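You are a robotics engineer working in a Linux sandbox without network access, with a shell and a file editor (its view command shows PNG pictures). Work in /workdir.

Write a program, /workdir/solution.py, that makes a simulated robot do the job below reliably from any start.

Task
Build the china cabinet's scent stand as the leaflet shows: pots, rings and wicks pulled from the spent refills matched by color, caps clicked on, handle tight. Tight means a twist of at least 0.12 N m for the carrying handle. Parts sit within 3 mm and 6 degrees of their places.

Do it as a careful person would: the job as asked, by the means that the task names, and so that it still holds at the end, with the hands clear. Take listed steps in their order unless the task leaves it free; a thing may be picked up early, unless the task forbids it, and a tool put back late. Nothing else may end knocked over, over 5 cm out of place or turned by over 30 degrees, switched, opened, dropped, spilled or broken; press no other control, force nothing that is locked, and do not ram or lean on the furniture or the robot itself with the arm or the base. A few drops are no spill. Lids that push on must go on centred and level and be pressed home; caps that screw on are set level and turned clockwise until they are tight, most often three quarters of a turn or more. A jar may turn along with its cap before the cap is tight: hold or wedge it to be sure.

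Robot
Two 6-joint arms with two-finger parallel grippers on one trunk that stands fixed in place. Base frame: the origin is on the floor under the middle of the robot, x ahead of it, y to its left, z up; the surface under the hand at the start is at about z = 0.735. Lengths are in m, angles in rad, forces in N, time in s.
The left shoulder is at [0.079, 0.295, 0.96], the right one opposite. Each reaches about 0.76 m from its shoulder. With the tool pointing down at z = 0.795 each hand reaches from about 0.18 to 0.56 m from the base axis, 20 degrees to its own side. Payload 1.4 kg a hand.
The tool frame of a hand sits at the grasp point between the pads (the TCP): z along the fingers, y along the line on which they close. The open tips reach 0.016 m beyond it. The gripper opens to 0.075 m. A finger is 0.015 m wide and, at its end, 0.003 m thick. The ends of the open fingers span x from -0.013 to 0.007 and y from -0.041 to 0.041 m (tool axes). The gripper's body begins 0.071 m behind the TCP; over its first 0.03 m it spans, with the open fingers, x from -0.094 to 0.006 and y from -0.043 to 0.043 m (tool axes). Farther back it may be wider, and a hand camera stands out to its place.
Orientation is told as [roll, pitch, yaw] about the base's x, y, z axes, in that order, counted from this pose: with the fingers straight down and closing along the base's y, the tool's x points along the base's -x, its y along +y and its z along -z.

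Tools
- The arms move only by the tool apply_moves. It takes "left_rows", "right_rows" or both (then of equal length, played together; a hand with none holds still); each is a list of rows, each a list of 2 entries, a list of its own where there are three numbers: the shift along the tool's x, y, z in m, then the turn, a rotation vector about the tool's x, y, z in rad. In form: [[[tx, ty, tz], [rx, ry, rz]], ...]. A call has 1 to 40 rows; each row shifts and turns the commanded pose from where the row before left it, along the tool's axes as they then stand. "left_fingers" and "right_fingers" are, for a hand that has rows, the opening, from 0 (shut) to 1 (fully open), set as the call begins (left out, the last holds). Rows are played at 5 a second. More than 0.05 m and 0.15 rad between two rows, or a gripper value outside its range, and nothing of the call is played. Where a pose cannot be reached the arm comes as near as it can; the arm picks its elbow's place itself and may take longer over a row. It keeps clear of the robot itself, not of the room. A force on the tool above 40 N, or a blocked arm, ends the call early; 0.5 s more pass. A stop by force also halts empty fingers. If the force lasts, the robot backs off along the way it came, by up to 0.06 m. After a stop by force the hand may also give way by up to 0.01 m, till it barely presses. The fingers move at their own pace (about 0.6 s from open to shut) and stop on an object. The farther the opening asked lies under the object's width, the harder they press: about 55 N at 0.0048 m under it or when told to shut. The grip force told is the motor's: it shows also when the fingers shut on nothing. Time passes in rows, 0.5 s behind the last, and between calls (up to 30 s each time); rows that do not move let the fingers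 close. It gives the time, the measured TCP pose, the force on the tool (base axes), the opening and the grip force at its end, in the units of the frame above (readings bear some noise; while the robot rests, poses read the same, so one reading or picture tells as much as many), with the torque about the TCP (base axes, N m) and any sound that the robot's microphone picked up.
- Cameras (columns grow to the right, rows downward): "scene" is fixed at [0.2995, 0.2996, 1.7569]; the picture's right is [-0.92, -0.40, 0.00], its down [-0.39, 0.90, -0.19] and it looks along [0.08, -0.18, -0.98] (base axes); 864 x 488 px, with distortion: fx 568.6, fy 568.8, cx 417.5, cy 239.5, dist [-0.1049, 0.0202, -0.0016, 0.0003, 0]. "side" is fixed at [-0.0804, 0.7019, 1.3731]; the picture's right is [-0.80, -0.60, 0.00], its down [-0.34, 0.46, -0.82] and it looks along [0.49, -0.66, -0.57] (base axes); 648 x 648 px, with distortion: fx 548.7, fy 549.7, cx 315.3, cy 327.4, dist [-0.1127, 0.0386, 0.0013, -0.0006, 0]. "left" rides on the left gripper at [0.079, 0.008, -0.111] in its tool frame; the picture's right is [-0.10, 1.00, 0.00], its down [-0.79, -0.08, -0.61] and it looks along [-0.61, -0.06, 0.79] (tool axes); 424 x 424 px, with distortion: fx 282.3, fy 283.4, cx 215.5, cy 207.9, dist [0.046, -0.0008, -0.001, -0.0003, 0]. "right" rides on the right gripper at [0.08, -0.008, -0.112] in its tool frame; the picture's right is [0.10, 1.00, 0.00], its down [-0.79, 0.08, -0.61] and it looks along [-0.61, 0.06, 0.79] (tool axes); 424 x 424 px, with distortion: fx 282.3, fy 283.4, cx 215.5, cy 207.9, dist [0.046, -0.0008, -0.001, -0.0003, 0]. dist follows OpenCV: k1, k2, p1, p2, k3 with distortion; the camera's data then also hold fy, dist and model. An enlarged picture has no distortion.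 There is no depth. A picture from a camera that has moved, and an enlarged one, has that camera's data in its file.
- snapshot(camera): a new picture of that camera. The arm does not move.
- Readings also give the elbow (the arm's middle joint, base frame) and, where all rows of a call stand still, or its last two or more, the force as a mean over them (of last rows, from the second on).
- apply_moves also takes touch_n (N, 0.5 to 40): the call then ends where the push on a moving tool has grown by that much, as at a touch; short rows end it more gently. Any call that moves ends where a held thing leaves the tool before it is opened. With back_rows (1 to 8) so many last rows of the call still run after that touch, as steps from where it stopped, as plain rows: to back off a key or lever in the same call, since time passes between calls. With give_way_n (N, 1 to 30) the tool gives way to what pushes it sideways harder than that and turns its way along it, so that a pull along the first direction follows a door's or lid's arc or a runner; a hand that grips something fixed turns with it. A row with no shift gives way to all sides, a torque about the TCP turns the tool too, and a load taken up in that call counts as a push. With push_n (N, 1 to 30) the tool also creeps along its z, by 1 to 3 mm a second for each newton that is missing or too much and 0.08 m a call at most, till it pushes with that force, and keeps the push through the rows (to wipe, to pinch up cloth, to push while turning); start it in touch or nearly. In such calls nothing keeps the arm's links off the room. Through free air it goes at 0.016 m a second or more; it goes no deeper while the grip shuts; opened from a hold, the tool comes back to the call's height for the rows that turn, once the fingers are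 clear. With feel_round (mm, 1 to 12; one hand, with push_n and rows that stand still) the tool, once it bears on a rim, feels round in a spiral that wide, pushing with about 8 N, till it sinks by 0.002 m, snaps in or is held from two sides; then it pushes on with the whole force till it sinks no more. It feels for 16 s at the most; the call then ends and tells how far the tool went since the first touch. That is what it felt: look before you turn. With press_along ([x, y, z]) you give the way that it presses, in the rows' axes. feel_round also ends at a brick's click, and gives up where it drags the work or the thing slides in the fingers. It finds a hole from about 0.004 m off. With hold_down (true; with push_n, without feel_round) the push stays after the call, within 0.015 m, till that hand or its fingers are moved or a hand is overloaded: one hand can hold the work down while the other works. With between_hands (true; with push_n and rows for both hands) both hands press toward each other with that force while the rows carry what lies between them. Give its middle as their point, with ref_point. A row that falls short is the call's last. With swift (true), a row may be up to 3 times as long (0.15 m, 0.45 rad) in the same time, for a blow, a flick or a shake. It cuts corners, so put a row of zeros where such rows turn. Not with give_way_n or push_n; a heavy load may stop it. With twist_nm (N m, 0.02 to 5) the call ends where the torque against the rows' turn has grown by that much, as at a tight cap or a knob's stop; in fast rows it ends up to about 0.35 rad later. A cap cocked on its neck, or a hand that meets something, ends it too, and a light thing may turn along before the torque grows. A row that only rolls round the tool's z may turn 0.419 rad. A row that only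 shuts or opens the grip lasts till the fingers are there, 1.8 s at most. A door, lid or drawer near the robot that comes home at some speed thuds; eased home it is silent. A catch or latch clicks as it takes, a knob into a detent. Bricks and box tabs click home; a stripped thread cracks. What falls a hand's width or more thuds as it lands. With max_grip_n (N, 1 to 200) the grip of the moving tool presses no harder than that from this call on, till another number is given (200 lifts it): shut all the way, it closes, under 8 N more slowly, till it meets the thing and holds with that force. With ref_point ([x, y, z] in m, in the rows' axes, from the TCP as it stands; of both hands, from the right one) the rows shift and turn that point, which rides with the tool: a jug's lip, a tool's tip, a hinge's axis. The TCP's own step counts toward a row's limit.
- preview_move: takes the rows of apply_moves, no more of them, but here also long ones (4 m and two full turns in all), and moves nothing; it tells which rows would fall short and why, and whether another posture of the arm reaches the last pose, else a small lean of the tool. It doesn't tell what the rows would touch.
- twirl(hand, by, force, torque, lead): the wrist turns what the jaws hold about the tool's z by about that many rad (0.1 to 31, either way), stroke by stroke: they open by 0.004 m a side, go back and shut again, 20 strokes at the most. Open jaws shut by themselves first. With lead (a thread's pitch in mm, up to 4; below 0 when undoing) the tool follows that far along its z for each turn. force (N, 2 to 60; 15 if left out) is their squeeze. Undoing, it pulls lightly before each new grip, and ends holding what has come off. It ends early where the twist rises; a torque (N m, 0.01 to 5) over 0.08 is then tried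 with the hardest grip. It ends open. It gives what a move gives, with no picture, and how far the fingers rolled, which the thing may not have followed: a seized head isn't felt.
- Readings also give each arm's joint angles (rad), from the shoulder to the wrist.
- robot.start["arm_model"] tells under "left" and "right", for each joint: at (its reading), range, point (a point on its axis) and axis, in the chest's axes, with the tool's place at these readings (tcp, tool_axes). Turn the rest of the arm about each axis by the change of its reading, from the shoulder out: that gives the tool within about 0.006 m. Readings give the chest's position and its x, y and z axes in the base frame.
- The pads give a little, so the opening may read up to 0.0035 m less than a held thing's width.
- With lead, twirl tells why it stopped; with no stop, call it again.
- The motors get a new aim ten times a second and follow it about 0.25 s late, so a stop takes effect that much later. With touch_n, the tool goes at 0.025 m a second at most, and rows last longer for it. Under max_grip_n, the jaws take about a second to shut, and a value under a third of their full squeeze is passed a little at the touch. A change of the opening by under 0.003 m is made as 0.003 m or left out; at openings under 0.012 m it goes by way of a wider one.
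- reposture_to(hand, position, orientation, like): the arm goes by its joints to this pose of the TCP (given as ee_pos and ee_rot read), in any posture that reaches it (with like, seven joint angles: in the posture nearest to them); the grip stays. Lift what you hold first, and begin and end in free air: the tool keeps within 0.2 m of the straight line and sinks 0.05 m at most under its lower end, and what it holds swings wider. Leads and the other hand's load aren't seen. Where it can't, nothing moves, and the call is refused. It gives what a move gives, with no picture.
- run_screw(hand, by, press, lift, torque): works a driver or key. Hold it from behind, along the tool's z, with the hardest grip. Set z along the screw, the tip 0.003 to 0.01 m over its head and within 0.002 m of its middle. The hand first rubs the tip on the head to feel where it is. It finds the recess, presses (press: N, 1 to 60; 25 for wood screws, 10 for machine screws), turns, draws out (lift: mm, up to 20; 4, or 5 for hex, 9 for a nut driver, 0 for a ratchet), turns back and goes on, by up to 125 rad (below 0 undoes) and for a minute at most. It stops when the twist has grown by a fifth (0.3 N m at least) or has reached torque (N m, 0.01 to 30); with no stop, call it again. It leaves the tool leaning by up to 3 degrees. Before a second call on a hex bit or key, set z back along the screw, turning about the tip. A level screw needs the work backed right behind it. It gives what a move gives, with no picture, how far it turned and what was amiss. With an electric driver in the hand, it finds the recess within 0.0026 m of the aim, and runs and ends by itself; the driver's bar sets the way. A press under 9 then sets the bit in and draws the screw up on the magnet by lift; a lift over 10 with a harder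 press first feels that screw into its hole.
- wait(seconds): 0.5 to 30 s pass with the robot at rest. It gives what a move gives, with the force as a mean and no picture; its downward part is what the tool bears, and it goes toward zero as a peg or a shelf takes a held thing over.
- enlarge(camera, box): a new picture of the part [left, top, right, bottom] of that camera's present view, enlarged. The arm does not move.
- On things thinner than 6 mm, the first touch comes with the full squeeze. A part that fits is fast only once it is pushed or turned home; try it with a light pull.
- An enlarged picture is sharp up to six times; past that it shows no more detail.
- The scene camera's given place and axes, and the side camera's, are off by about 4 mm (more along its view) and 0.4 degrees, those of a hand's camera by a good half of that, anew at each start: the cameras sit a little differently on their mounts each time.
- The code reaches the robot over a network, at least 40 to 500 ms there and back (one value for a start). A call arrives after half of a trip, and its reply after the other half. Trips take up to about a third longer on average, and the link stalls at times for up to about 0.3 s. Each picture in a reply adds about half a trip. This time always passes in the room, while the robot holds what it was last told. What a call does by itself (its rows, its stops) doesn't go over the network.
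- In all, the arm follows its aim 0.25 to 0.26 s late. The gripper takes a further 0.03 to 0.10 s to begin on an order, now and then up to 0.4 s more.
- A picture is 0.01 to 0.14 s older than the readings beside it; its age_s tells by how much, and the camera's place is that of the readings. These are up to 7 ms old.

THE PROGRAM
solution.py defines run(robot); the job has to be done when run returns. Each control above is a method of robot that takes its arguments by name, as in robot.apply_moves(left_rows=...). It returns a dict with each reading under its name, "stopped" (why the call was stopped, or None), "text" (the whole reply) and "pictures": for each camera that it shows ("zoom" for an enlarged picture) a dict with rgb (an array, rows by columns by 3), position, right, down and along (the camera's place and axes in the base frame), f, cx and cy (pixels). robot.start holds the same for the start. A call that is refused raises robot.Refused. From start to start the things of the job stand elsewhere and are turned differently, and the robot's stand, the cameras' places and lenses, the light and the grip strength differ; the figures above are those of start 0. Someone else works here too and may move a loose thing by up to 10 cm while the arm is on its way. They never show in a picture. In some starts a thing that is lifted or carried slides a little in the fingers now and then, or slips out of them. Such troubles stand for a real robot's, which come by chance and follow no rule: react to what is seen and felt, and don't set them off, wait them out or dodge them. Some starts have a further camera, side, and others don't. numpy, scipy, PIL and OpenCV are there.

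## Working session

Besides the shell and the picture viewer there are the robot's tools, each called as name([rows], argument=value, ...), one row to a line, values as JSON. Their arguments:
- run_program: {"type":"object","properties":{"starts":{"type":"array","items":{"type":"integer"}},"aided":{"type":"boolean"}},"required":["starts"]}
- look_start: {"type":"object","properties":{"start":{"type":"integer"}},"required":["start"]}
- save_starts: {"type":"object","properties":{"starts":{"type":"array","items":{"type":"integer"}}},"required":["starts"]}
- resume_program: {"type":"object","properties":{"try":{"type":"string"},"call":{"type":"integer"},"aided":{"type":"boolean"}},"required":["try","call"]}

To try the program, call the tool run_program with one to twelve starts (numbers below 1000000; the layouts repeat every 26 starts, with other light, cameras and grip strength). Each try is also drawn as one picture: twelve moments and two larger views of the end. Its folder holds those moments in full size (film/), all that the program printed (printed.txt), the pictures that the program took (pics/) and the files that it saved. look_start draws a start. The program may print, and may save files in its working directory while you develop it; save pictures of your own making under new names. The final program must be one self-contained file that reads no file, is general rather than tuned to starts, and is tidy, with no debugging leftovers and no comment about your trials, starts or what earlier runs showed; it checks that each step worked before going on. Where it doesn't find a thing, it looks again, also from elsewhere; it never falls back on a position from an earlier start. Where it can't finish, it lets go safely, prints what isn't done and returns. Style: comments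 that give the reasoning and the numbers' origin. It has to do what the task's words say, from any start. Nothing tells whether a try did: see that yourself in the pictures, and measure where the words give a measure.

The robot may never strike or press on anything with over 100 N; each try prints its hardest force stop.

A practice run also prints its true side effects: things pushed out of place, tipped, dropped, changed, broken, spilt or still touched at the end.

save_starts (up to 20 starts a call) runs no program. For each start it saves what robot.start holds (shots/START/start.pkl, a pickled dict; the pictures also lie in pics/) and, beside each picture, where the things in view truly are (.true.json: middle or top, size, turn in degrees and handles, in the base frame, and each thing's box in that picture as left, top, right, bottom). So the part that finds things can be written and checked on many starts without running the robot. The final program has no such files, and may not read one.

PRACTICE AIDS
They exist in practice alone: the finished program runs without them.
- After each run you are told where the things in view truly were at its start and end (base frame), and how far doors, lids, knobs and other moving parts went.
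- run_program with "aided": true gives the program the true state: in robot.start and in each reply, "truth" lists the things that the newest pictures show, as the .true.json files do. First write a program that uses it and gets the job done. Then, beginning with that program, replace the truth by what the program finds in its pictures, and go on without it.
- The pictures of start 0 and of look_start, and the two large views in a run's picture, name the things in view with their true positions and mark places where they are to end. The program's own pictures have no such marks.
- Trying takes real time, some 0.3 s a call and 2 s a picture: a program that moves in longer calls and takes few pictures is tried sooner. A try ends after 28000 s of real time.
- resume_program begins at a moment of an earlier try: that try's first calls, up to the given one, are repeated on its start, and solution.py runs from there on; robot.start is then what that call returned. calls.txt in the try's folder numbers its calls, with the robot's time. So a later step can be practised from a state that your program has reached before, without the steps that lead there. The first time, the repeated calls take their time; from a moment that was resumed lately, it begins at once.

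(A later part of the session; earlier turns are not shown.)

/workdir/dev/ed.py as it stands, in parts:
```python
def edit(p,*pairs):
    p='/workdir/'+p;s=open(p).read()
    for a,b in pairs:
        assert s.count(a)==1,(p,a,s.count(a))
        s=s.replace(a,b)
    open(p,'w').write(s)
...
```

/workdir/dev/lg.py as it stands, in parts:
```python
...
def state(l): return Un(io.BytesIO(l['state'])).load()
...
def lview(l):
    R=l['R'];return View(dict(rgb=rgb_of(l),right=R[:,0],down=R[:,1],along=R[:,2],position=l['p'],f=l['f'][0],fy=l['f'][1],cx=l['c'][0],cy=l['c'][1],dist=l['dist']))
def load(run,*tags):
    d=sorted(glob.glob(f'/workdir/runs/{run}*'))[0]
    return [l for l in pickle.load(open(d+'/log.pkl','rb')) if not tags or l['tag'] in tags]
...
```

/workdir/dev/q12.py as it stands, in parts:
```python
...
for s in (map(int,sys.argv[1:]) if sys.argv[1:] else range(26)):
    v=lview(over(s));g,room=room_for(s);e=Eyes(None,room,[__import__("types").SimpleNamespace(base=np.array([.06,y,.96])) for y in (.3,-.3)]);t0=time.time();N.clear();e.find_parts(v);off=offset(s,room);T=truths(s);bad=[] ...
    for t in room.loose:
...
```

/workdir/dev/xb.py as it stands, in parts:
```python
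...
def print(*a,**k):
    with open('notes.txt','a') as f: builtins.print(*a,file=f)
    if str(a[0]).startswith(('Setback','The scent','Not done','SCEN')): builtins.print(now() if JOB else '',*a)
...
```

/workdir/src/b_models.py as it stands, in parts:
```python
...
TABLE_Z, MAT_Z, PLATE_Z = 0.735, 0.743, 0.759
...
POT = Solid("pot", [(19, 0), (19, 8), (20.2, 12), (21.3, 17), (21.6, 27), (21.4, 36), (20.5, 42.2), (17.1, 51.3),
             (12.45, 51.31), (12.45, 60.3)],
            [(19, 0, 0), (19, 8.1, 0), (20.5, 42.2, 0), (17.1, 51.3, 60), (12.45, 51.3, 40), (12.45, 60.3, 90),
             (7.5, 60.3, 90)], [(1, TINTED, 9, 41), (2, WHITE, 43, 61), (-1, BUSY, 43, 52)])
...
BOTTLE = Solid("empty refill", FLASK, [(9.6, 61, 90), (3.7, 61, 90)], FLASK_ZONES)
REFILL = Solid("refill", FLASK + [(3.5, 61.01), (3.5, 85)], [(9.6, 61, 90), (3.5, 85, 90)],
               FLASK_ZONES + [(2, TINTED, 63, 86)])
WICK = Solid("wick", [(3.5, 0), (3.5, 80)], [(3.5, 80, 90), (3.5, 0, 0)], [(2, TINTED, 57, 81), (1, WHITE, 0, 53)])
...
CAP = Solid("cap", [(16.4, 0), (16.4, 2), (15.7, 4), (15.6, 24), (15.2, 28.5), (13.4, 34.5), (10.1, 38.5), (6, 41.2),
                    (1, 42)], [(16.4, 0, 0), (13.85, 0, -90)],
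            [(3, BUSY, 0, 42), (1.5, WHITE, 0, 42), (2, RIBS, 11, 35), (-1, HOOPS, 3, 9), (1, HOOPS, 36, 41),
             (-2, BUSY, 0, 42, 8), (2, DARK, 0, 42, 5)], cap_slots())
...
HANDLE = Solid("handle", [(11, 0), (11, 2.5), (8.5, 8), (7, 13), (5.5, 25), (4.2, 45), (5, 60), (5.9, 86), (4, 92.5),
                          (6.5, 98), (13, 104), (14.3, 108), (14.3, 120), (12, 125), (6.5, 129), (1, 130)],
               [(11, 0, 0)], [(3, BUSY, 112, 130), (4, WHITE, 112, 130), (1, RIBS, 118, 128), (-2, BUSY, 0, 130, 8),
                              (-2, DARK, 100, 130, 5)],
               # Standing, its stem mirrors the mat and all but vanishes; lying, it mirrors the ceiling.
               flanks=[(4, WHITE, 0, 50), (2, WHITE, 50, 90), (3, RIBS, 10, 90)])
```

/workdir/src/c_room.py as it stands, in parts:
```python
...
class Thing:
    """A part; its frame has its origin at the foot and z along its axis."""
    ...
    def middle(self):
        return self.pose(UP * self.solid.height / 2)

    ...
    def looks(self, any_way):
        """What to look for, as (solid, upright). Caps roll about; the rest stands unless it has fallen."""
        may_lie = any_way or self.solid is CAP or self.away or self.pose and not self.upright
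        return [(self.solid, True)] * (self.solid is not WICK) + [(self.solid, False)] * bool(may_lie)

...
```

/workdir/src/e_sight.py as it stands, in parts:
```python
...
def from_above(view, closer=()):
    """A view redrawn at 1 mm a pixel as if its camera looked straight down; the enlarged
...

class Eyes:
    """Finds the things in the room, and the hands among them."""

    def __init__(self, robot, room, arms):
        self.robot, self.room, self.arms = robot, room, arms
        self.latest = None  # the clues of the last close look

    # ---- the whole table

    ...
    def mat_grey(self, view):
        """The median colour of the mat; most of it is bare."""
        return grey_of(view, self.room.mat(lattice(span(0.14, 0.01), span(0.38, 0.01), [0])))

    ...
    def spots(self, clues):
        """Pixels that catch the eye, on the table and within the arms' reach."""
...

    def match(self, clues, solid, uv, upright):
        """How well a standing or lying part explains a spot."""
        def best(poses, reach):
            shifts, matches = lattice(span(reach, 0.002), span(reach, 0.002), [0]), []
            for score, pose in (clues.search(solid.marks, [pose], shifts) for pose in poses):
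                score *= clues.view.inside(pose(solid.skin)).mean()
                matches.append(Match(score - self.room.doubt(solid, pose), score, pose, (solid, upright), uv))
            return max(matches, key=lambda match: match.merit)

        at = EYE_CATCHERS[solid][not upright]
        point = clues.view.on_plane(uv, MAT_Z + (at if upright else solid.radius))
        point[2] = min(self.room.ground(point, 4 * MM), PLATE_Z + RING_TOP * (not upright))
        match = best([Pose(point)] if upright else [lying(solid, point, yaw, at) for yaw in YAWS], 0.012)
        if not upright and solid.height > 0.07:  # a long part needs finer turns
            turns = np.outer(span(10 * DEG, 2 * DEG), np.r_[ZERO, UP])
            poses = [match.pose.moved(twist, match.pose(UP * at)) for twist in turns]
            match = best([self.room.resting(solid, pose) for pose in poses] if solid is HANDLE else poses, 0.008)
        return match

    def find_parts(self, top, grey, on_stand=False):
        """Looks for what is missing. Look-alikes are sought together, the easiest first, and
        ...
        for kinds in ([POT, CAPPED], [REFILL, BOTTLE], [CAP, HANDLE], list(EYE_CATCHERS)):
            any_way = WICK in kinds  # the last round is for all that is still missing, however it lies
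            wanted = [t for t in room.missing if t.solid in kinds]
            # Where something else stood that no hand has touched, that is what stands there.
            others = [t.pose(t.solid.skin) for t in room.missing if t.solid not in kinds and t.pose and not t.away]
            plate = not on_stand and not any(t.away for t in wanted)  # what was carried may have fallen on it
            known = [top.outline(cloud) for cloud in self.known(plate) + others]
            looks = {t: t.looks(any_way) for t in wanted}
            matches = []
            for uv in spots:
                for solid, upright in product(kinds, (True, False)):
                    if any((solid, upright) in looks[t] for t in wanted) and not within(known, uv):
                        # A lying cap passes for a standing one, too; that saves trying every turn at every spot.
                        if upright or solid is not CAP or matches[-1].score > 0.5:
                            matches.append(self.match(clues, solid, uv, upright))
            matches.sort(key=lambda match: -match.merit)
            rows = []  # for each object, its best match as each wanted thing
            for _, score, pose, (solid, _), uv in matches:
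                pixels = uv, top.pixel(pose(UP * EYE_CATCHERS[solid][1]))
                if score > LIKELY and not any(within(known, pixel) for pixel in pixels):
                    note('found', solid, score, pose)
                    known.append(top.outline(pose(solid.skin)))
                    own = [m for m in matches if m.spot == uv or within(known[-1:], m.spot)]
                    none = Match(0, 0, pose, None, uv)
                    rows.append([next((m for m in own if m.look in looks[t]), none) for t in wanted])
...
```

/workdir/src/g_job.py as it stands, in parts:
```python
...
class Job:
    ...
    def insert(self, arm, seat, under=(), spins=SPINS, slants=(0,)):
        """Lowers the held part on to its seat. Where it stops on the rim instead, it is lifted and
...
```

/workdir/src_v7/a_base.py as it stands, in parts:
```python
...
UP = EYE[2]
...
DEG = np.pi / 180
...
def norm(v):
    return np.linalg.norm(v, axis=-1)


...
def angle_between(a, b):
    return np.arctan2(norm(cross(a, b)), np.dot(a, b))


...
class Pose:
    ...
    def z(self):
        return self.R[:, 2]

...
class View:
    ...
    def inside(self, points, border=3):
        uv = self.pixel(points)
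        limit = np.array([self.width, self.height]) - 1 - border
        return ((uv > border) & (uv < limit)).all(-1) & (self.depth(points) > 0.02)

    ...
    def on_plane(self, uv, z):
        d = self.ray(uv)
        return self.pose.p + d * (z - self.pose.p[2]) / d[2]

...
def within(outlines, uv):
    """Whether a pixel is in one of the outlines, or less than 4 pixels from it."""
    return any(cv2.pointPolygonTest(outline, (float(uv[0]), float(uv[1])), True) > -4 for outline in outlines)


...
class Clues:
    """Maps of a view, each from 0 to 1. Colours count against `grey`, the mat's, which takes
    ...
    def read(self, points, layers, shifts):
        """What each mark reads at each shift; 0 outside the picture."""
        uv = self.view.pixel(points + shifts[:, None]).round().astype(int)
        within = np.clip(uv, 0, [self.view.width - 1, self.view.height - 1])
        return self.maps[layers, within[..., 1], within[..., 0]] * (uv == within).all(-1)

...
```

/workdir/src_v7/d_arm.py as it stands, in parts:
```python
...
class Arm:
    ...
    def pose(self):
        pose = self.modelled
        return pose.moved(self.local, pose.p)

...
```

View /workdir/pics/m1.png

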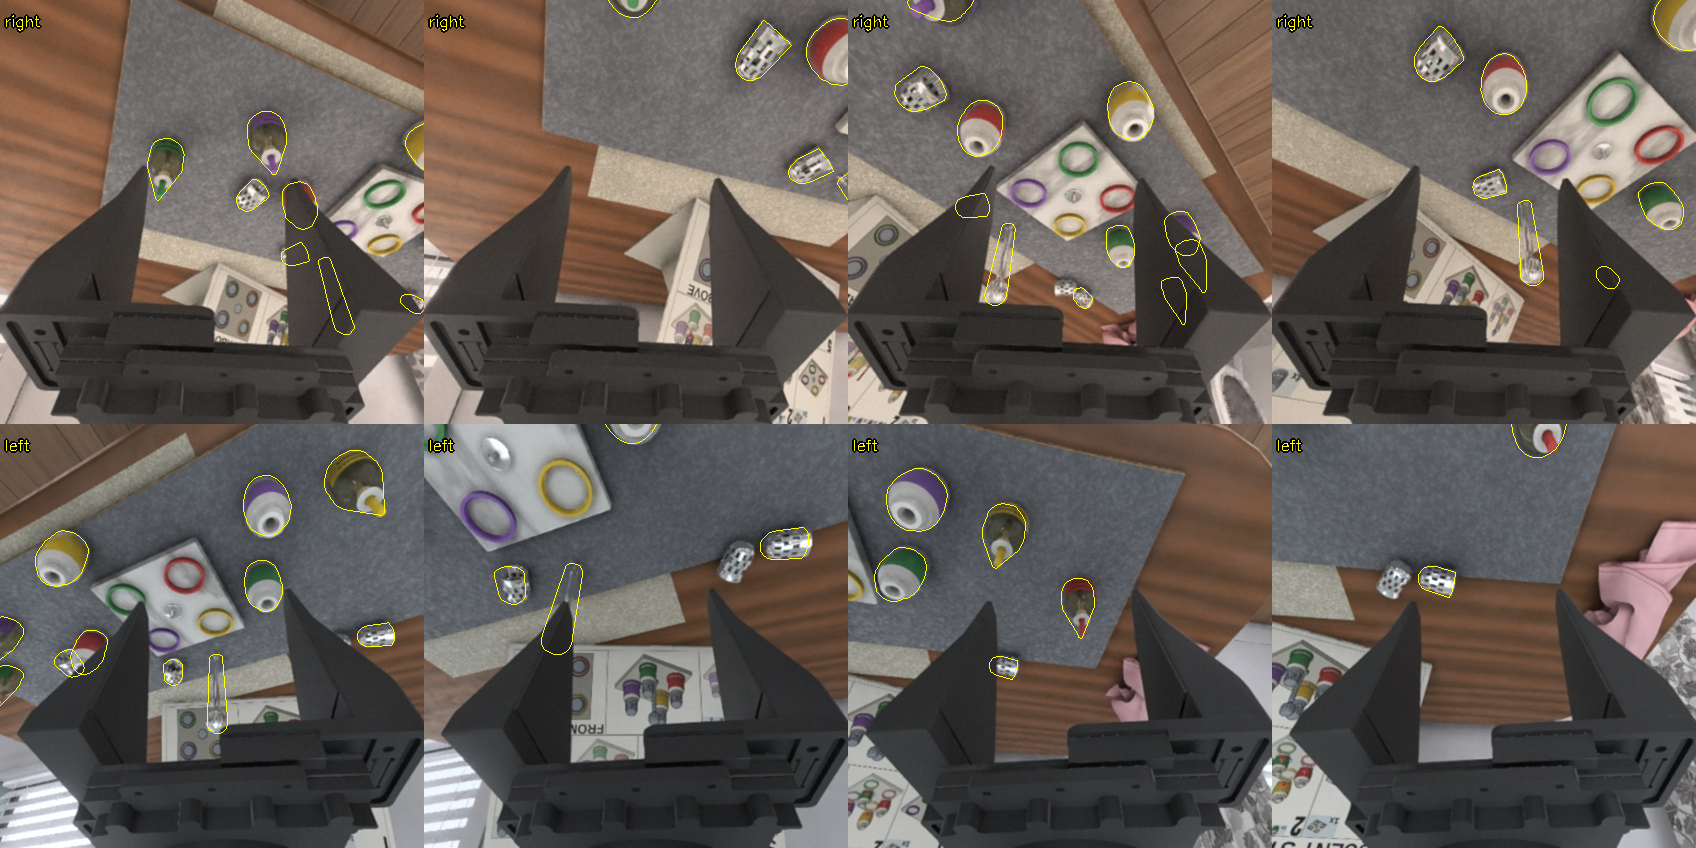

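View /workdir/pics/m2.png

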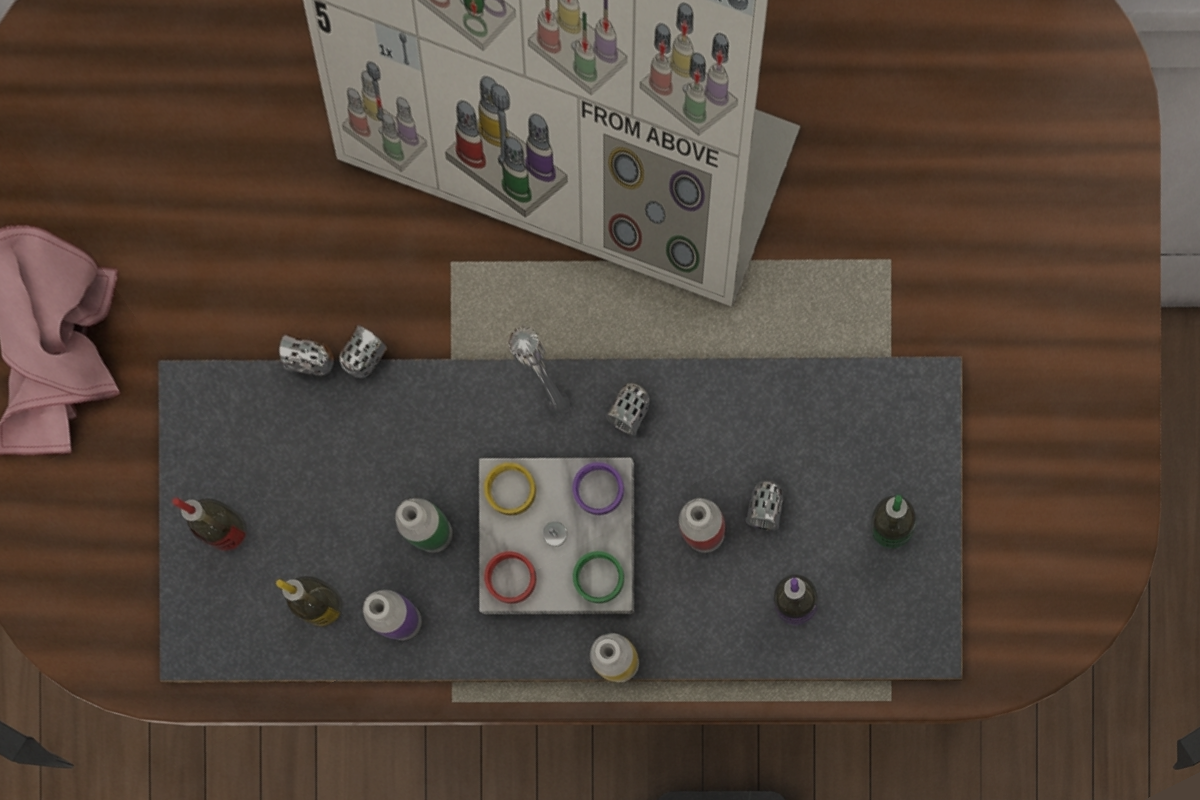

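```bash
cd /workdir; cat > dev/q61.py <<'E'
exec(open('/workdir/dev/lg.py').read())
run=sys.argv[1];x,y=map(float,sys.argv[2:4])
for l in load(run,'top')[:int(sys.argv[4])]:
    v=lview(l);eyes,=state(l);room=eyes.room
    if v.pose.p[2]<1.2: continue
    clues=Clues(v,eyes.mat_grey(v),1);sp=eyes.spots(clues)
    for uv in sp:
        p=v.on_plane(uv,MAT_Z+.016)
        if norm(p[:2]-[x,y])<.07:
            for up in (True,False):
                m=eyes.match(clues,CAP,uv,up);print(l['n'],uv,p,up,round(m.score,2),m.pose(UP*.021),round(np.arctan2(m.pose.z[1],m.pose.z[0])/DEG))
    print([(str(t),t.middle) for t in room.loose if t.solid is CAP])
E
python3 dev/q61.py 055_start283 .606 .288 2; sed -n '/^class Solid/,$p' src/b_models.py
```

```text
9 (np.int64(360), np.int64(353)) [0.6092 0.2831 0.759 ] True 0.49 [0.6118 0.2729 0.764 ] 0
9 (np.int64(360), np.int64(353)) [0.6092 0.2831 0.759 ] False 0.75 [0.607  0.2829 0.7594] 150
9 (np.int64(305), np.int64(356)) [0.6062 0.3372 0.759 ] True 0.59 [0.6049 0.338  0.764 ] 0
9 (np.int64(305), np.int64(356)) [0.6062 0.3372 0.759 ] False 0.77 [0.604  0.333  0.7594] -105
9 (np.int64(339), np.int64(360)) [0.6023 0.3038 0.759 ] True 0.48 [0.6011 0.2852 0.764 ] 0
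9 (np.int64(339), np.int64(360)) [0.6023 0.3038 0.759 ] False 0.6 [0.6001 0.3156 0.7594] -105
9 (np.int64(382), np.int64(354)) [0.6082 0.2614 0.759 ] True 0.42 [0.6089 0.2656 0.764 ] 0
9 (np.int64(382), np.int64(354)) [0.6082 0.2614 0.759 ] False 0.61 [0.604  0.2733 0.7594] -45
9 (np.int64(361), np.int64(331)) [0.6308 0.2821 0.759 ] True 0.49 [0.6171 0.2779 0.756 ] 0
9 (np.int64(361), np.int64(331)) [0.6308 0.2821 0.759 ] False 0.62 [0.6186 0.2839 0.7514] -15
9 (np.int64(319), np.int64(373)) [0.5895 0.3235 0.759 ] True 0.41 [0.5925 0.3105 0.764 ] 0
9 (np.int64(319), np.int64(373)) [0.5895 0.3235 0.759 ] False 0.71 [0.6013 0.3333 0.7594] -105
9 (np.int64(361), np.int64(375)) [0.5875 0.2821 0.759 ] True 0.38 [0.5906 0.2799 0.764 ] 0
9 (np.int64(361), np.int64(375)) [0.5875 0.2821 0.759 ] False 0.61 [0.5993 0.2819 0.7594] 165
9 (np.int64(323), np.int64(343)) [0.619  0.3195 0.759 ] True 0.47 [0.5995 0.3226 0.764 ] 0
9 (np.int64(323), np.int64(343)) [0.619  0.3195 0.759 ] False 0.68 [0.6068 0.3293 0.7514] -105
9 (np.int64(295), np.int64(335)) [0.6269 0.3471 0.759 ] True 0.59 [0.6092 0.3417 0.756 ] 0
9 (np.int64(295), np.int64(335)) [0.6269 0.3471 0.759 ] False 0.65 [0.6147 0.3449 0.7514] 60
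[]
16 (np.int64(360), np.int64(353)) [0.6092 0.2831 0.759 ] True 0.49 [0.6118 0.2749 0.764 ] 0
16 (np.int64(360), np.int64(353)) [0.6092 0.2831 0.759 ] False 0.75 [0.607  0.2829 0.7594] 150
16 (np.int64(304), np.int64(356)) [0.6062 0.3382 0.759 ] True 0.6 [0.6049 0.339  0.764 ] 0
16 (np.int64(304), np.int64(356)) [0.6062 0.3382 0.759 ] False 0.77 [0.604  0.332  0.7594] -105
16 (np.int64(339), np.int64(360)) [0.6023 0.3038 0.759 ] True 0.48 [0.6011 0.2872 0.764 ] 0
16 (np.int64(339), np.int64(360)) [0.6023 0.3038 0.759 ] False 0.61 [0.6001 0.3156 0.7594] -105
16 (np.int64(382), np.int64(354)) [0.6082 0.2614 0.759 ] True 0.42 [0.6089 0.2656 0.764 ] 0
16 (np.int64(382), np.int64(354)) [0.6082 0.2614 0.759 ] False 0.6 [0.604  0.2733 0.7594] -45
16 (np.int64(361), np.int64(331)) [0.6308 0.2821 0.759 ] True 0.49 [0.6171 0.2799 0.756 ] 0
16 (np.int64(361), np.int64(331)) [0.6308 0.2821 0.759 ] False 0.62 [0.6186 0.2839 0.7514] -15
16 (np.int64(320), np.int64(372)) [0.5905 0.3225 0.759 ] True 0.41 [0.5935 0.3115 0.764 ] 0
16 (np.int64(320), np.int64(372)) [0.5905 0.3225 0.759 ] False 0.74 [0.6023 0.3323 0.7594] -105
16 (np.int64(361), np.int64(375)) [0.5875 0.2821 0.759 ] True 0.39 [0.5906 0.2799 0.764 ] 0
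16 (np.int64(361), np.int64(375)) [0.5875 0.2821 0.759 ] False 0.61 [0.5993 0.2819 0.7594] 165
16 (np.int64(323), np.int64(344)) [0.618  0.3195 0.759 ] True 0.48 [0.5985 0.3226 0.764 ] 0
16 (np.int64(323), np.int64(344)) [0.618  0.3195 0.759 ] False 0.67 [0.6058 0.3273 0.7514] -105
16 (np.int64(294), np.int64(336)) [0.6259 0.3481 0.759 ] True 0.59 [0.6103 0.3426 0.756 ] 0
16 (np.int64(294), np.int64(336)) [0.6259 0.3481 0.759 ] False 0.67 [0.6137 0.3459 0.7514] 60
[('cap', array([0.5568, 0.0162, 0.7594])), ('cap', array([ 0.4613, -0.1167,  0.7594])), ('cap', array([0.604 , 0.333 , 0.7594]))]
class Solid:
    """A turned part, in mm: its profile as (radius, height) from its foot up; its visible circles
    as (radius, height, direction of the surface's normal in degrees above level); and what it
    looks like, as zones of (weight, map, from height, to height), with a fifth figure for a halo
    that far beside it. `flanks` are zones that show only from the side; `slots` are edges in its wall."""

    def __init__(self, name, profile, circles=(), zones=(), slots=np.zeros((0, 12)), flanks=()):
        self.name, self.slots, self.flanks = name, slots, flanks
        self.r, self.z = np.array(profile, float).T * MM
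        self.circles = [(r * MM, z * MM, a * DEG) for r, z, a in circles]
        self.zones, self.height, self.radius = zones, self.z[-1], self.r.max()
        # Points on its skin, about 5 mm apart, and their normals.
        knots = np.c_[np.r_[0, self.r, 0], np.r_[0, self.z, self.height]]
        length = np.r_[0, np.cumsum(norm(np.diff(knots, axis=0)))]
        skin, normals = [], []
        for at in (np.arange(int(length[-1] / 0.0045)) + 0.5) * length[-1] / int(length[-1] / 0.0045):
            i = np.searchsorted(length, at) - 1
            dr, dz = unit(knots[i + 1] - knots[i])
            r, z = knots[i] + (at - length[i]) * np.array([dr, dz])
            e = spokes(int(r * 1200) + 3)
            skin.append(r * e + z * UP)
            normals.append(dz * e - dr * UP)
        self.skin, self.normals = np.vstack(skin), np.vstack(normals)

    def distance(self, points):
        z = points[:, 2]
        beside = np.maximum(norm(points[:, :2]) - np.interp(z, self.z, self.r), 0)
        return np.hypot(beside, z - np.clip(z, 0, self.height))

    def holds(self, points, margin=0.0):
        z = points[..., 2]
        return ((norm(points[..., :2]) < np.interp(z, self.z, self.r) + margin)
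                & (z > self.z[0] - margin) & (z < self.height + margin))

    def hides(self, eye, points, margin=0.0, gap=0.0):
        """Which points the part hides from the eye (all in its own frame)."""
        ray = eye - points
        length, middle = norm(ray), UP * (self.z[0] + self.height) / 2
        nearest = ((middle - points) * ray).sum(1) / length
        size = np.hypot(self.radius, self.height - middle[2]) + margin
        ahead = np.clip(nearest[:, None] + size * np.linspace(-1, 1, 48), gap, length[:, None])
        return self.holds(points[:, None] + unit(ray)[:, None] * ahead[..., None], margin).any(1)

    def shows(self, eye, points):
        """Which points on its own skin the eye sees."""
        return ~self.hides(eye, points, *OWN_SKIN)

    def outline(self, eye, spacing=2 * MM):
        """The two grazing lines of each conical stretch."""
        out, far, toward = [], max(norm(eye[:2]), 1e-6), np.arctan2(eye[1], eye[0])
        for r0, z0, r1, z1 in zip(self.r, self.z, self.r[1:], self.z[1:]):
            length = np.hypot(r1 - r0, z1 - z0)
            slope = (r1 - r0) / max(z1 - z0, 1e-6)
            cosine = (r0 + slope * (eye[2] - z0)) / far
            if abs(cosine) < 1 and length > 0.6 * spacing:
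                n = int(round(length / spacing))
                share = (np.arange(n)[:, None] + 0.5) / n
                for e in (heading(toward + np.arccos(cosine)), heading(toward - np.arccos(cosine))):
                    a, b = r0 * e + z0 * UP, r1 * e + z1 * UP
                    out.append(edge_rows(a + share * (b - a), unit(b - a), e - slope * UP, ANY))
        return out

    def edges(self, eye):
        out = self.outline(eye)
        for r, z, tilt in self.circles:
            e = spokes(max(12, int(r * 2500)))
            points = r * e + z * UP
            facing = (unit(eye - points) * (e * np.cos(tilt) + UP * np.sin(tilt))).sum(1) > 0.1
            out.append(edge_rows(points, cross(UP, e), e, ANY)[facing])
        edges = np.vstack(out + [np.zeros((0, 12))])
        return edges[self.shows(eye, edges[:, :3])]

    def close_edges(self, eye):
        """From close by there are also the slots, and the outline where it runs round the axis."""
        e, out = spokes(48), []
        slopes = unit(np.c_[np.diff(self.z), -np.diff(self.r)])
        for r, z, below, above in zip(self.r[1:], self.z[1:], slopes, slopes[1:]):
            sight = eye - r * e - z * UP
            sight = np.c_[(sight * e).sum(1), sight[:, 2]]
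            if below[1] < above[1] < 0.9:
                out.append(edge_rows(r * e + z * UP, cross(UP, e), e, ANY)[(sight @ below) * (sight @ above) < 0])
        edges = np.vstack(out + [np.zeros((0, 12))])
        facing = (unit(eye - self.slots[:, :3]) * cross(self.slots[:, 3:6], self.slots[:, 6:9])).sum(1) > 0.12
        return np.vstack([self.edges(eye), edges[self.shows(eye, edges[:, :3])], self.slots[facing]])

    def coloured(self, eye):
        """What shows of the zone that has the part's hue, be it only a sliver."""
        heights = [zone[2:] for zone in self.zones if zone[1] == TINTED] + [(0, 0)]
        skin = self.skin[(self.skin[:, 2] > heights[0][0] * MM) & (self.skin[:, 2] < heights[0][1] * MM)]
        return skin[self.shows(eye, skin)]

    def marks(self, eye):
        facing = (unit(eye - self.skin) * self.normals).sum(1) > 0.3
        facing[facing] = self.shows(eye, self.skin[facing])
        around = unit(cross(UP, self.skin))
        groups, sideways = [(3, None, self.edges(eye))], abs(unit(eye)[2]) < 0.7
        for weight, layer, low, high, *beside in (*self.zones, *self.flanks * int(sideways)):
            zone = (self.skin[:, 2] >= low * MM) & (self.skin[:, 2] <= high * MM)
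            if beside:
                halo = (self.skin + beside[0] * MM * self.normals)[zone][::3]
                groups.append((weight, layer, halo[~self.hides(eye, 2 * halo - eye, 0.7 * beside[0] * MM)]))
                continue
            zone &= facing
            points, rising = self.skin[zone], cross(self.normals[zone], around[zone])
            if layer in (RIBS, HOOPS):
                lines = (rising, around[zone]) if layer == RIBS else (around[zone], rising)
                layer, points = None, edge_rows(points, *lines, ANY)
            groups.append((weight, layer, points))
        return groups

    def close_marks(self, eye):
        """From close by, against any background, only edges and hue can be trusted."""
        return [(3, None, self.close_edges(eye))] + [group for group in self.marks(eye) if group[1] == TINTED]


def cap_slots():
    """Three staggered rows of 12, each half as wide as their pitch; (radius, height) of both ends in mm."""
    out, rows = [], [((15.75, 10.65), (15.75, 17.55)), ((15.75, 19.6), (15.55, 26.5)), ((15.3, 28.55), (13.45, 34.5))]
    for row, (low, high) in enumerate(rows):
        for first in (np.arange(12) + row / 2) * SLOT_PITCH:
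            corners = np.array([r * heading(first + share * SLOT_PITCH) + z * UP
                                for (r, z), share in ((low, 0), (low, 0.5), (high, 0.5), (high, 0))]) * MM
            normal = unit(cross(corners[1] - corners[0], corners[3] - corners[0]))
            for a, b in zip(corners, np.roll(corners, -1, 0)):
                out.append(edge_rows(a + np.outer((0.3, 0.7), b - a), unit(b - a), cross(normal, unit(b - a)), ANY))
    return np.vstack(out)


POT = Solid("pot", [(19, 0), (19, 8), (20.2, 12), (21.3, 17), (21.6, 27), (21.4, 36), (20.5, 42.2), (17.1, 51.3),
             (12.45, 51.31), (12.45, 60.3)],
            [(19, 0, 0), (19, 8.1, 0), (20.5, 42.2, 0), (17.1, 51.3, 60), (12.45, 51.3, 40), (12.45, 60.3, 90),
             (7.5, 60.3, 90)], [(1, TINTED, 9, 41), (2, WHITE, 43, 61), (-1, BUSY, 43, 52)])
FLASK = [(18.5, 0), (20.7, 3), (20.7, 30), (19.3, 36), (16, 41), (12, 45), (9.6, 49), (9.6, 61)]
FLASK_ZONES = [(1, GLASS, 0, 45), (-1, WHITE, 0, 45), (1, WHITE, 60.9, 61.1)]
BOTTLE = Solid("empty refill", FLASK, [(9.6, 61, 90), (3.7, 61, 90)], FLASK_ZONES)
REFILL = Solid("refill", FLASK + [(3.5, 61.01), (3.5, 85)], [(9.6, 61, 90), (3.5, 85, 90)],
               FLASK_ZONES + [(2, TINTED, 63, 86)])
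WICK = Solid("wick", [(3.5, 0), (3.5, 80)], [(3.5, 80, 90), (3.5, 0, 0)], [(2, TINTED, 57, 81), (1, WHITE, 0, 53)])
STUD = Solid("stud", [(11.5, 0), (11.5, 2), (2.5, 2.01), (2.5, 15)])
# The chrome parts mirror the room: they are bright and busy, and the ground beside them is calm.
CAP = Solid("cap", [(16.4, 0), (16.4, 2), (15.7, 4), (15.6, 24), (15.2, 28.5), (13.4, 34.5), (10.1, 38.5), (6, 41.2),
                    (1, 42)], [(16.4, 0, 0), (13.85, 0, -90)],
            [(3, BUSY, 0, 42), (1.5, WHITE, 0, 42), (2, RIBS, 11, 35), (-1, HOOPS, 3, 9), (1, HOOPS, 36, 41),
             (-2, BUSY, 0, 42, 8), (2, DARK, 0, 42, 5)], cap_slots())
# A pot that is knocked out of its ring keeps its cap, which sits on its shoulder.
CAP_ON_POT = 0.0513
CAPPED = Solid("capped pot", np.c_[np.r_[POT.r[:8], CAP.r], np.r_[POT.z[:8], CAP.z + CAP_ON_POT + 1e-5]] / MM,
               [(19, 0, 0), (19, 8.1, 0), (20.5, 42.2, 0), (17.1, 51.3, 60)],
               [(2, TINTED, 9, 41), (1, WHITE, 43, 51), (2, BUSY, 55, 94)])
HANDLE = Solid("handle", [(11, 0), (11, 2.5), (8.5, 8), (7, 13), (5.5, 25), (4.2, 45), (5, 60), (5.9, 86), (4, 92.5),
                          (6.5, 98), (13, 104), (14.3, 108), (14.3, 120), (12, 125), (6.5, 129), (1, 130)],
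               [(11, 0, 0)], [(3, BUSY, 112, 130), (4, WHITE, 112, 130), (1, RIBS, 118, 128), (-2, BUSY, 0, 130, 8),
                              (-2, DARK, 100, 130, 5)],
               # Standing, its stem mirrors the mat and all but vanishes; lying, it mirrors the ceiling.
               flanks=[(4, WHITE, 0, 50), (2, WHITE, 50, 90), (3, RIBS, 10, 90)])
```

```bash
cd /workdir; cat > dev/q62.py <<'E'
# first surveys of logged runs: with and without the shortcut
exec(open('/workdir/dev/lg.py').read())
import time,inspect
src=open('/workdir/src/e_sight.py').read()
body=src[src.index('class Eyes'):]
def variant(thr):
    g=dict(globals());exec(body.replace('matches[-1].score > 0.5',f'matches[-1].score > {thr}'),g);return g['Eyes']
V={thr:variant(thr) for thr in (.5,0)}
for d in sorted(d for p in sys.argv[1:] for d in glob.glob('/workdir/runs/'+p+'*')):
    L=load(os.path.basename(d),'top')
    for l in (L[0],L[len(L)*2//3]):
        v=lview(l);res={}
        for thr,C in V.items():
            eyes,=state(l);eyes.__class__=C;t0=time.process_time();eyes.find_parts(v,eyes.mat_grey(v))
            res[thr]=(time.process_time()-t0,[t for t in eyes.room.loose if t.solid in (CAP,HANDLE)],len(eyes.room.missing))
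        a,b=res[.5],res[0];diff=[]
        for t in b[1]:
            m=min(a[1],key=lambda u:norm(u.middle-t.middle),default=None)
            if m is None or norm(m.middle-t.middle)>.002 or angle_between(m.pose.z,t.pose.z)>.1: diff.append((str(t),t.middle,t.pose.z.round(1),m and (m.middle,m.pose.z.round(1))))
        print(os.path.basename(d),l['n'],f'{a[0]:.1f}s {b[0]:.1f}s missing {a[2]} {b[2]}',str(diff).replace('array',''),flush=True)
E
(OMP_NUM_THREADS=1 python3 dev/q62.py 053 > tmp/q62a.txt &  OMP_NUM_THREADS=1 python3 dev/q62.py 054 > tmp/q62b.txt; wait); cat tmp/q62a.txt tmp/q62b.txt
```

```text
053_start272 7 4.5s 7.3s missing 0 0 []
053_start272 552 2.9s 5.5s missing 0 0 []
053_start273 7 4.3s 7.4s missing 0 0 []
053_start273 645 1.8s 4.8s missing 0 0 []
053_start274 7 4.3s 6.8s missing 0 0 []
053_start274 550 2.6s 4.8s missing 0 0 []
053_start275 9 3.7s 4.7s missing 0 0 []
053_start275 712 2.3s 3.4s missing 0 0 []
053_start276 7 3.9s 5.2s missing 0 0 []
053_start276 565 1.8s 3.3s missing 0 0 []
053_start277 7 4.9s 9.2s missing 0 0 []
053_start277 581 2.4s 7.5s missing 0 0 []
053_start278 7 3.4s 5.1s missing 0 0 []
053_start278 574 2.2s 3.3s missing 0 0 []
053_start279 7 4.4s 6.3s missing 0 0 []
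053_start279 646 1.9s 3.7s missing 0 0 []
053_start280 7 4.2s 7.8s missing 0 0 []
053_start280 562 2.8s 6.1s missing 0 0 []
053_start281 7 5.3s 8.8s missing 0 0 []
053_start281 567 2.6s 6.3s missing 0 0 []
053_start282 7 3.6s 5.6s missing 0 0 []
053_start282 494 1.9s 3.5s missing 0 0 []
053_start283 9 3.3s 7.4s missing 1 0 [('cap', ([0.607 , 0.2829, 0.7594]), ([-0.9,  0.5,  0. ]), (([0.604 , 0.333 , 0.7594]), ([-0.3, -1. ,  0. ])))]
053_start283 609 2.2s 6.2s missing 1 0 [('cap', ([0.607 , 0.2819, 0.7594]), ([-0.9,  0.5,  0. ]), (([0.604 , 0.3329, 0.7594]), ([-0.3, -1. ,  0. ])))]
054_start284 7 3.5s 5.3s missing 0 0 []
054_start284 550 1.9s 3.1s missing 0 0 []
054_start285 9 4.5s 7.5s missing 0 0 []
054_start285 615 2.6s 5.4s missing 0 0 []
054_start286 7 3.5s 5.0s missing 0 0 []
054_start286 584 2.0s 3.3s missing 0 0 []
054_start287 9 3.5s 6.1s missing 0 0 []
054_start287 600 1.8s 4.0s missing 0 0 []
054_start288 9 2.8s 5.7s missing 0 0 []
054_start288 599 1.8s 3.9s missing 0 0 []
054_start289 7 4.1s 8.0s missing 0 0 []
054_start289 614 2.6s 5.2s missing 0 0 []
054_start290 7 3.7s 8.0s missing 0 0 []
054_start290 572 2.2s 6.1s missing 0 0 []
054_start291 7 3.7s 5.8s missing 0 0 []
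054_start291 587 1.8s 3.9s missing 0 0 []
054_start292 7 4.4s 8.3s missing 1 1 []
054_start292 784 5.7s 10.2s missing 1 1 []
054_start293 9 4.7s 7.4s missing 0 0 []
054_start293 580 2.7s 5.4s missing 0 0 []
054_start294 7 5.5s 10.5s missing 0 0 []
054_start294 551 3.1s 8.1s missing 0 0 []
054_start295 7 4.0s 6.9s missing 0 0 []
054_start295 567 2.3s 3.6s missing 0 0 []
```

```bash
cd /workdir; cat > /tmp/ed1.py <<'E'
import sys;sys.path.insert(0,'/workdir/dev')
from ed import edit
edit('src/e_sight.py',
('''            matches = []
            for uv in spots:
                for solid, upright in product(kinds, (True, False)):
                    if any((solid, upright) in looks[t] for t in wanted) and not within(known, uv):
                        # A lying cap passes for a standing one, too; that saves trying every turn at every spot.
                        if upright or solid is not CAP or matches[-1].score > 0.5:
                            matches.append(self.match(clues, solid, uv, upright))
            matches.sort(key=lambda match: -match.merit)
''','''            sought = [look for look in product(kinds, (True, False)) if any(look in looks[t] for t in wanted)]
            matches = [self.match(clues, uv, *look) for uv in spots if not within(known, uv) for look in sought]
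            matches.sort(key=lambda match: -match.merit)
'''),
('def match(self, clues, solid, uv, upright):','def match(self, clues, uv, solid, upright):'))
E
python3 /tmp/ed1.py; sed -i 's/e.find_parts(v)/e.find_parts(v,e.mat_grey(v))/' dev/q12.py
cat > dev/q63.py <<'E'
# hand views: each thing made missing in turn, and things that are not there
exec(open('/workdir/dev/lg.py').read())
import time
FOUND=[]
def note(tag,*a):
    if tag=='found': FOUND.append(a)
for d in sorted(d for p in sys.argv[1:] for d in glob.glob('/workdir/runs/'+p+'*')):
    L=load(os.path.basename(d),'hand')
    for first in range(0,len(L),8):
      G=L[first:first+8];tops=[from_above(lview(l)) for l in G]
      n=len(state(G[0])[0].room.loose);print(os.path.basename(d),G[0]['n'])
      for i in list(range(n))+[POT,REFILL,BOTTLE,CAP,HANDLE,WICK]:
        o=[]
        for k,(l,top) in enumerate(zip(G,tops)):
            eyes,arm=state(l);room=eyes.room;FOUND.clear()
            if isinstance(i,int):
                t=room.loose.pop(i);was=copy.copy(t)
                if not lview(l).inside(t.middle,-30): o.append('.');continue
                t.pose=None
            else: t=Thing(i,None,'red' if i in (POT,REFILL,BOTTLE,WICK) else None);was=None
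            room.missing=[t];eyes.find_parts(top,arm.grey)
            if room.missing: o.append('-')
            elif was and norm(t.middle-was.middle)<.03: o.append(f'{norm(t.middle-was.middle)*1e3:.0f}mm/{angle_between(t.pose.z,was.pose.z)/DEG:.0f}d/{FOUND[0][1]:.2f}')
            else: o.append(f'FALSE{t.middle.round(2)}{"u" if t.upright else "l"}/{max(f[1] for f in FOUND):.2f}')
        print('  ',('' if was else 'NO ')+str(t),' '.join(o),flush=True)
E
(OMP_NUM_THREADS=1 timeout 560 python3 dev/q63.py 055_start292 055_start5 > tmp/q62a.txt &  OMP_NUM_THREADS=1 timeout 560 python3 dev/q63.py 055_start283 055_start12 > tmp/q62b.txt; wait); cat tmp/q62a.txt tmp/q62b.txt
```

```text
055_start292 39
   yellow pot . 3mm/0d/0.83 . 4mm/0d/0.83 . 4mm/0d/0.79 . .
   purple pot . . - - . 0mm/0d/0.81 . 5mm/0d/0.85
   red pot - - 5mm/0d/0.85 3mm/0d/0.81 . 3mm/0d/0.81 . .
   green pot . - - - 2mm/0d/0.79 - 8mm/0d/0.62 8mm/0d/0.81
   yellow refill . . . FALSE[0.61 0.54 0.76]l/0.71 . 2mm/0d/0.91 . 4mm/0d/0.88
   red refill . . . FALSE[0.61 0.54 0.76]l/0.71 . . 5mm/0d/0.63 6mm/0d/0.86
   purple refill . 1mm/0d/0.83 . FALSE[0.61 0.54 0.76]l/0.71 . - . .
   green refill - 4mm/0d/0.85 . . . - . .
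   handle FALSE[ 0.61 -0.03  0.75]l/0.67 FALSE[ 0.58 -0.1   0.76]l/0.62 FALSE[ 0.62 -0.07  0.75]l/0.67 FALSE[0.64 0.55 0.75]l/0.62 FALSE[ 0.59 -0.11  0.75]l/0.66 - . .
   cap . FALSE[ 0.55 -0.06  0.76]l/0.65 FALSE[ 0.56 -0.06  0.76]l/0.79 FALSE[ 0.56 -0.05  0.76]l/0.71 FALSE[ 0.56 -0.05  0.76]l/0.72 - 6mm/0d/0.67 -
   cap 1mm/0d/0.84 5mm/0d/0.68 FALSE[ 0.56 -0.06  0.76]l/0.79 . . - . .
   cap . FALSE[ 0.55 -0.06  0.76]l/0.65 FALSE[ 0.56 -0.06  0.76]l/0.79 FALSE[ 0.56 -0.05  0.76]l/0.71 FALSE[ 0.56 -0.05  0.76]l/0.72 - 7mm/90d/0.62 -
   NO red pot - - - - - - - -
   NO red refill - - - FALSE[0.61 0.54 0.76]l/0.71 - - FALSE[0.61 0.54 0.76]l/0.61 FALSE[0.6  0.56 0.76]l/0.63
   NO red empty refill - - - FALSE[0.6  0.53 0.76]l/0.67 - FALSE[0.27 0.17 0.76]l/0.59 FALSE[0.62 0.53 0.76]l/0.58 FALSE[0.59 0.56 0.76]l/0.69
   NO cap FALSE[ 0.56 -0.06  0.76]l/0.75 FALSE[ 0.55 -0.06  0.76]l/0.65 FALSE[ 0.56 -0.06  0.76]l/0.79 FALSE[ 0.56 -0.05  0.76]l/0.71 FALSE[ 0.56 -0.05  0.76]l/0.72 - - -
   NO handle FALSE[ 0.61 -0.03  0.75]l/0.67 FALSE[ 0.58 -0.1   0.76]l/0.62 FALSE[ 0.62 -0.07  0.75]l/0.67 FALSE[0.64 0.55 0.75]l/0.62 FALSE[ 0.59 -0.11  0.75]l/0.66 - - -
   NO red wick - - - FALSE[0.74 0.61 0.74]l/0.62 - - - -
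055_start5 34
   yellow pot . 2mm/0d/0.86 . 1mm/0d/0.87 . - . .
   red pot 2mm/0d/0.65 - 1mm/0d/0.86 - - - . .
   purple pot . . . - . 1mm/0d/0.83 . 6mm/0d/0.82
   green pot . . 2mm/0d/0.64 - - 3mm/0d/0.81 . 8mm/0d/0.77
   red refill . . . FALSE[0.67 0.55 0.76]l/0.65 . . FALSE[0.54 0.55 0.76]l/0.60 8mm/0d/0.88
   purple refill . 3mm/0d/0.86 . 0mm/0d/0.66 . FALSE[ 0.39 -0.22  0.76]l/0.61 . .
   green refill - 4mm/0d/0.86 . . . 4mm/0d/0.73 . .
   yellow refill . . . FALSE[0.67 0.55 0.76]l/0.65 . 3mm/0d/0.91 . 6mm/0d/0.85
   cap 10mm/90d/0.78 5mm/0d/0.63 2mm/0d/0.79 6mm/15d/0.63 - - . .
   cap . - 10mm/165d/0.64 2mm/0d/0.59 1mm/0d/0.80 13mm/105d/0.58 6mm/0d/0.72 7mm/0d/0.70
   cap . - - - 0mm/0d/0.73 2mm/15d/0.71 5mm/0d/0.72 -
   cap 3mm/0d/0.64 - 9mm/0d/0.64 - 0mm/0d/0.70 5mm/15d/0.63 . .
   handle . - 2mm/0d/0.63 FALSE[0.63 0.1  0.75]l/0.68 - FALSE[0.61 0.16 0.75]l/0.59 . .
   NO red pot - - - - - - - -
   NO red refill - - - FALSE[0.67 0.55 0.76]l/0.65 - - FALSE[0.54 0.55 0.76]l/0.60 FALSE[0.63 0.52 0.76]l/0.65
   NO red empty refill - - - FALSE[0.66 0.54 0.76]l/0.65 - - FALSE[0.64 0.51 0.76]l/0.60 FALSE[0.65 0.53 0.76]l/0.65
   NO cap - - - - - - - -
   NO handle - - - FALSE[0.65 0.52 0.75]l/0.65 - FALSE[0.61 0.16 0.75]l/0.59 - -
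   NO red wick - - - FALSE[0.74 0.57 0.74]l/0.60 - - - FALSE[0.69 0.56 0.74]l/0.59
055_start12 34
   red pot 12mm/0d/0.76 9mm/0d/0.72 2mm/0d/0.80 5mm/0d/0.67 2mm/0d/0.59 - . .
   purple pot . . 1mm/0d/0.63 . 1mm/0d/0.61 . 6mm/0d/0.80 .
   green pot . . - - 1mm/0d/0.60 - 9mm/0d/0.79 -
   yellow pot - . 2mm/0d/0.83 . 2mm/0d/0.61 . . .
   green refill 7mm/0d/0.87 - . . - . . .
   yellow refill . . FALSE[0.31 0.21 0.76]l/0.62 . 1mm/0d/0.77 . 6mm/0d/0.88 .
   purple refill 8mm/0d/0.87 . 2mm/0d/0.81 . - . . .
   red refill . . FALSE[0.65 0.44 0.76]l/0.62 . . . 5mm/0d/0.89 FALSE[0.5  0.5  0.76]l/0.59
   cap 14mm/0d/0.64 9mm/0d/0.77 4mm/60d/0.59 2mm/0d/0.76 - 6mm/0d/0.68 . .
   handle FALSE[0.58 0.05 0.75]l/0.71 . FALSE[0.58 0.04 0.75]l/0.63 FALSE[0.57 0.04 0.75]l/0.68 - - - .
   cap . . 1mm/0d/0.59 8mm/0d/0.73 2mm/15d/0.71 3mm/15d/0.78 - 7mm/0d/0.71
   cap . . - 9mm/0d/0.64 14mm/180d/0.61 3mm/0d/0.75 - 9mm/0d/0.70
   cap - 15mm/0d/0.62 - 5mm/0d/0.67 - - - .
   NO red pot - - - - - - - -
   NO red refill - - FALSE[0.65 0.44 0.76]l/0.62 FALSE[0.58 0.36 0.76]l/0.61 - - - FALSE[0.5  0.5  0.76]l/0.59
   NO red empty refill - - - FALSE[0.59 0.37 0.76]l/0.60 FALSE[ 0.25 -0.26  0.76]l/0.63 - FALSE[0.47 0.53 0.76]l/0.65 -
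   NO cap - - - - - - - -
   NO handle - - - - - - - -
   NO red wick - - - - - - - -
055_start283 43
   purple pot . . - . 2mm/0d/0.85 . 1mm/0d/0.85 .
   green pot - . - 4mm/0d/0.79 0mm/0d/0.85 - 5mm/0d/0.80 .
   yellow pot - . 1mm/0d/0.84 - 2mm/0d/0.83 . . .
   red pot - - 1mm/0d/0.83 1mm/0d/0.84 - . . .
   green refill 3mm/0d/0.85 - . . 23mm/90d/0.59 . . .
   red refill . . FALSE[0.63 0.55 0.76]l/0.75 . . . 5mm/0d/0.85 1mm/0d/0.78
   yellow refill . . FALSE[0.63 0.55 0.76]l/0.75 . 2mm/0d/0.87 . 4mm/0d/0.90 .
   purple refill 0mm/0d/0.85 . 4mm/0d/0.65 . - . . .
   cap - 3mm/0d/0.65 - 1mm/0d/0.75 9mm/0d/0.66 FALSE[0.6  0.28 0.76]l/0.72 . .
   cap 5mm/0d/0.69 1mm/0d/0.79 3mm/0d/0.75 2mm/0d/0.77 - . . .
   handle - - FALSE[0.6  0.54 0.75]l/0.67 - - FALSE[0.68 0.28 0.75]l/0.64 . .
   cap - . - - 8mm/165d/0.64 3mm/0d/0.73 17mm/180d/0.58 3mm/0d/0.77
   NO red pot - - - - - - - -
   NO red refill - - FALSE[0.63 0.55 0.76]l/0.75 FALSE[0.54 0.49 0.76]l/0.62 - - FALSE[0.63 0.56 0.76]l/0.67 FALSE[0.61 0.53 0.76]l/0.63
   NO red empty refill - - FALSE[0.62 0.55 0.76]l/0.77 FALSE[0.54 0.48 0.76]l/0.60 - FALSE[0.66 0.29 0.76]l/0.58 FALSE[0.63 0.57 0.76]l/0.76 FALSE[0.61 0.53 0.76]l/0.64
   NO cap - - - - - FALSE[0.6  0.28 0.76]l/0.72 - FALSE[0.6  0.29 0.76]l/0.72
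   NO handle - - FALSE[0.6  0.54 0.75]l/0.67 - - FALSE[0.68 0.28 0.75]l/0.64 - FALSE[0.65 0.24 0.75]l/0.67
   NO red wick - - - FALSE[0.58 0.61 0.74]l/0.68 - - - -
```

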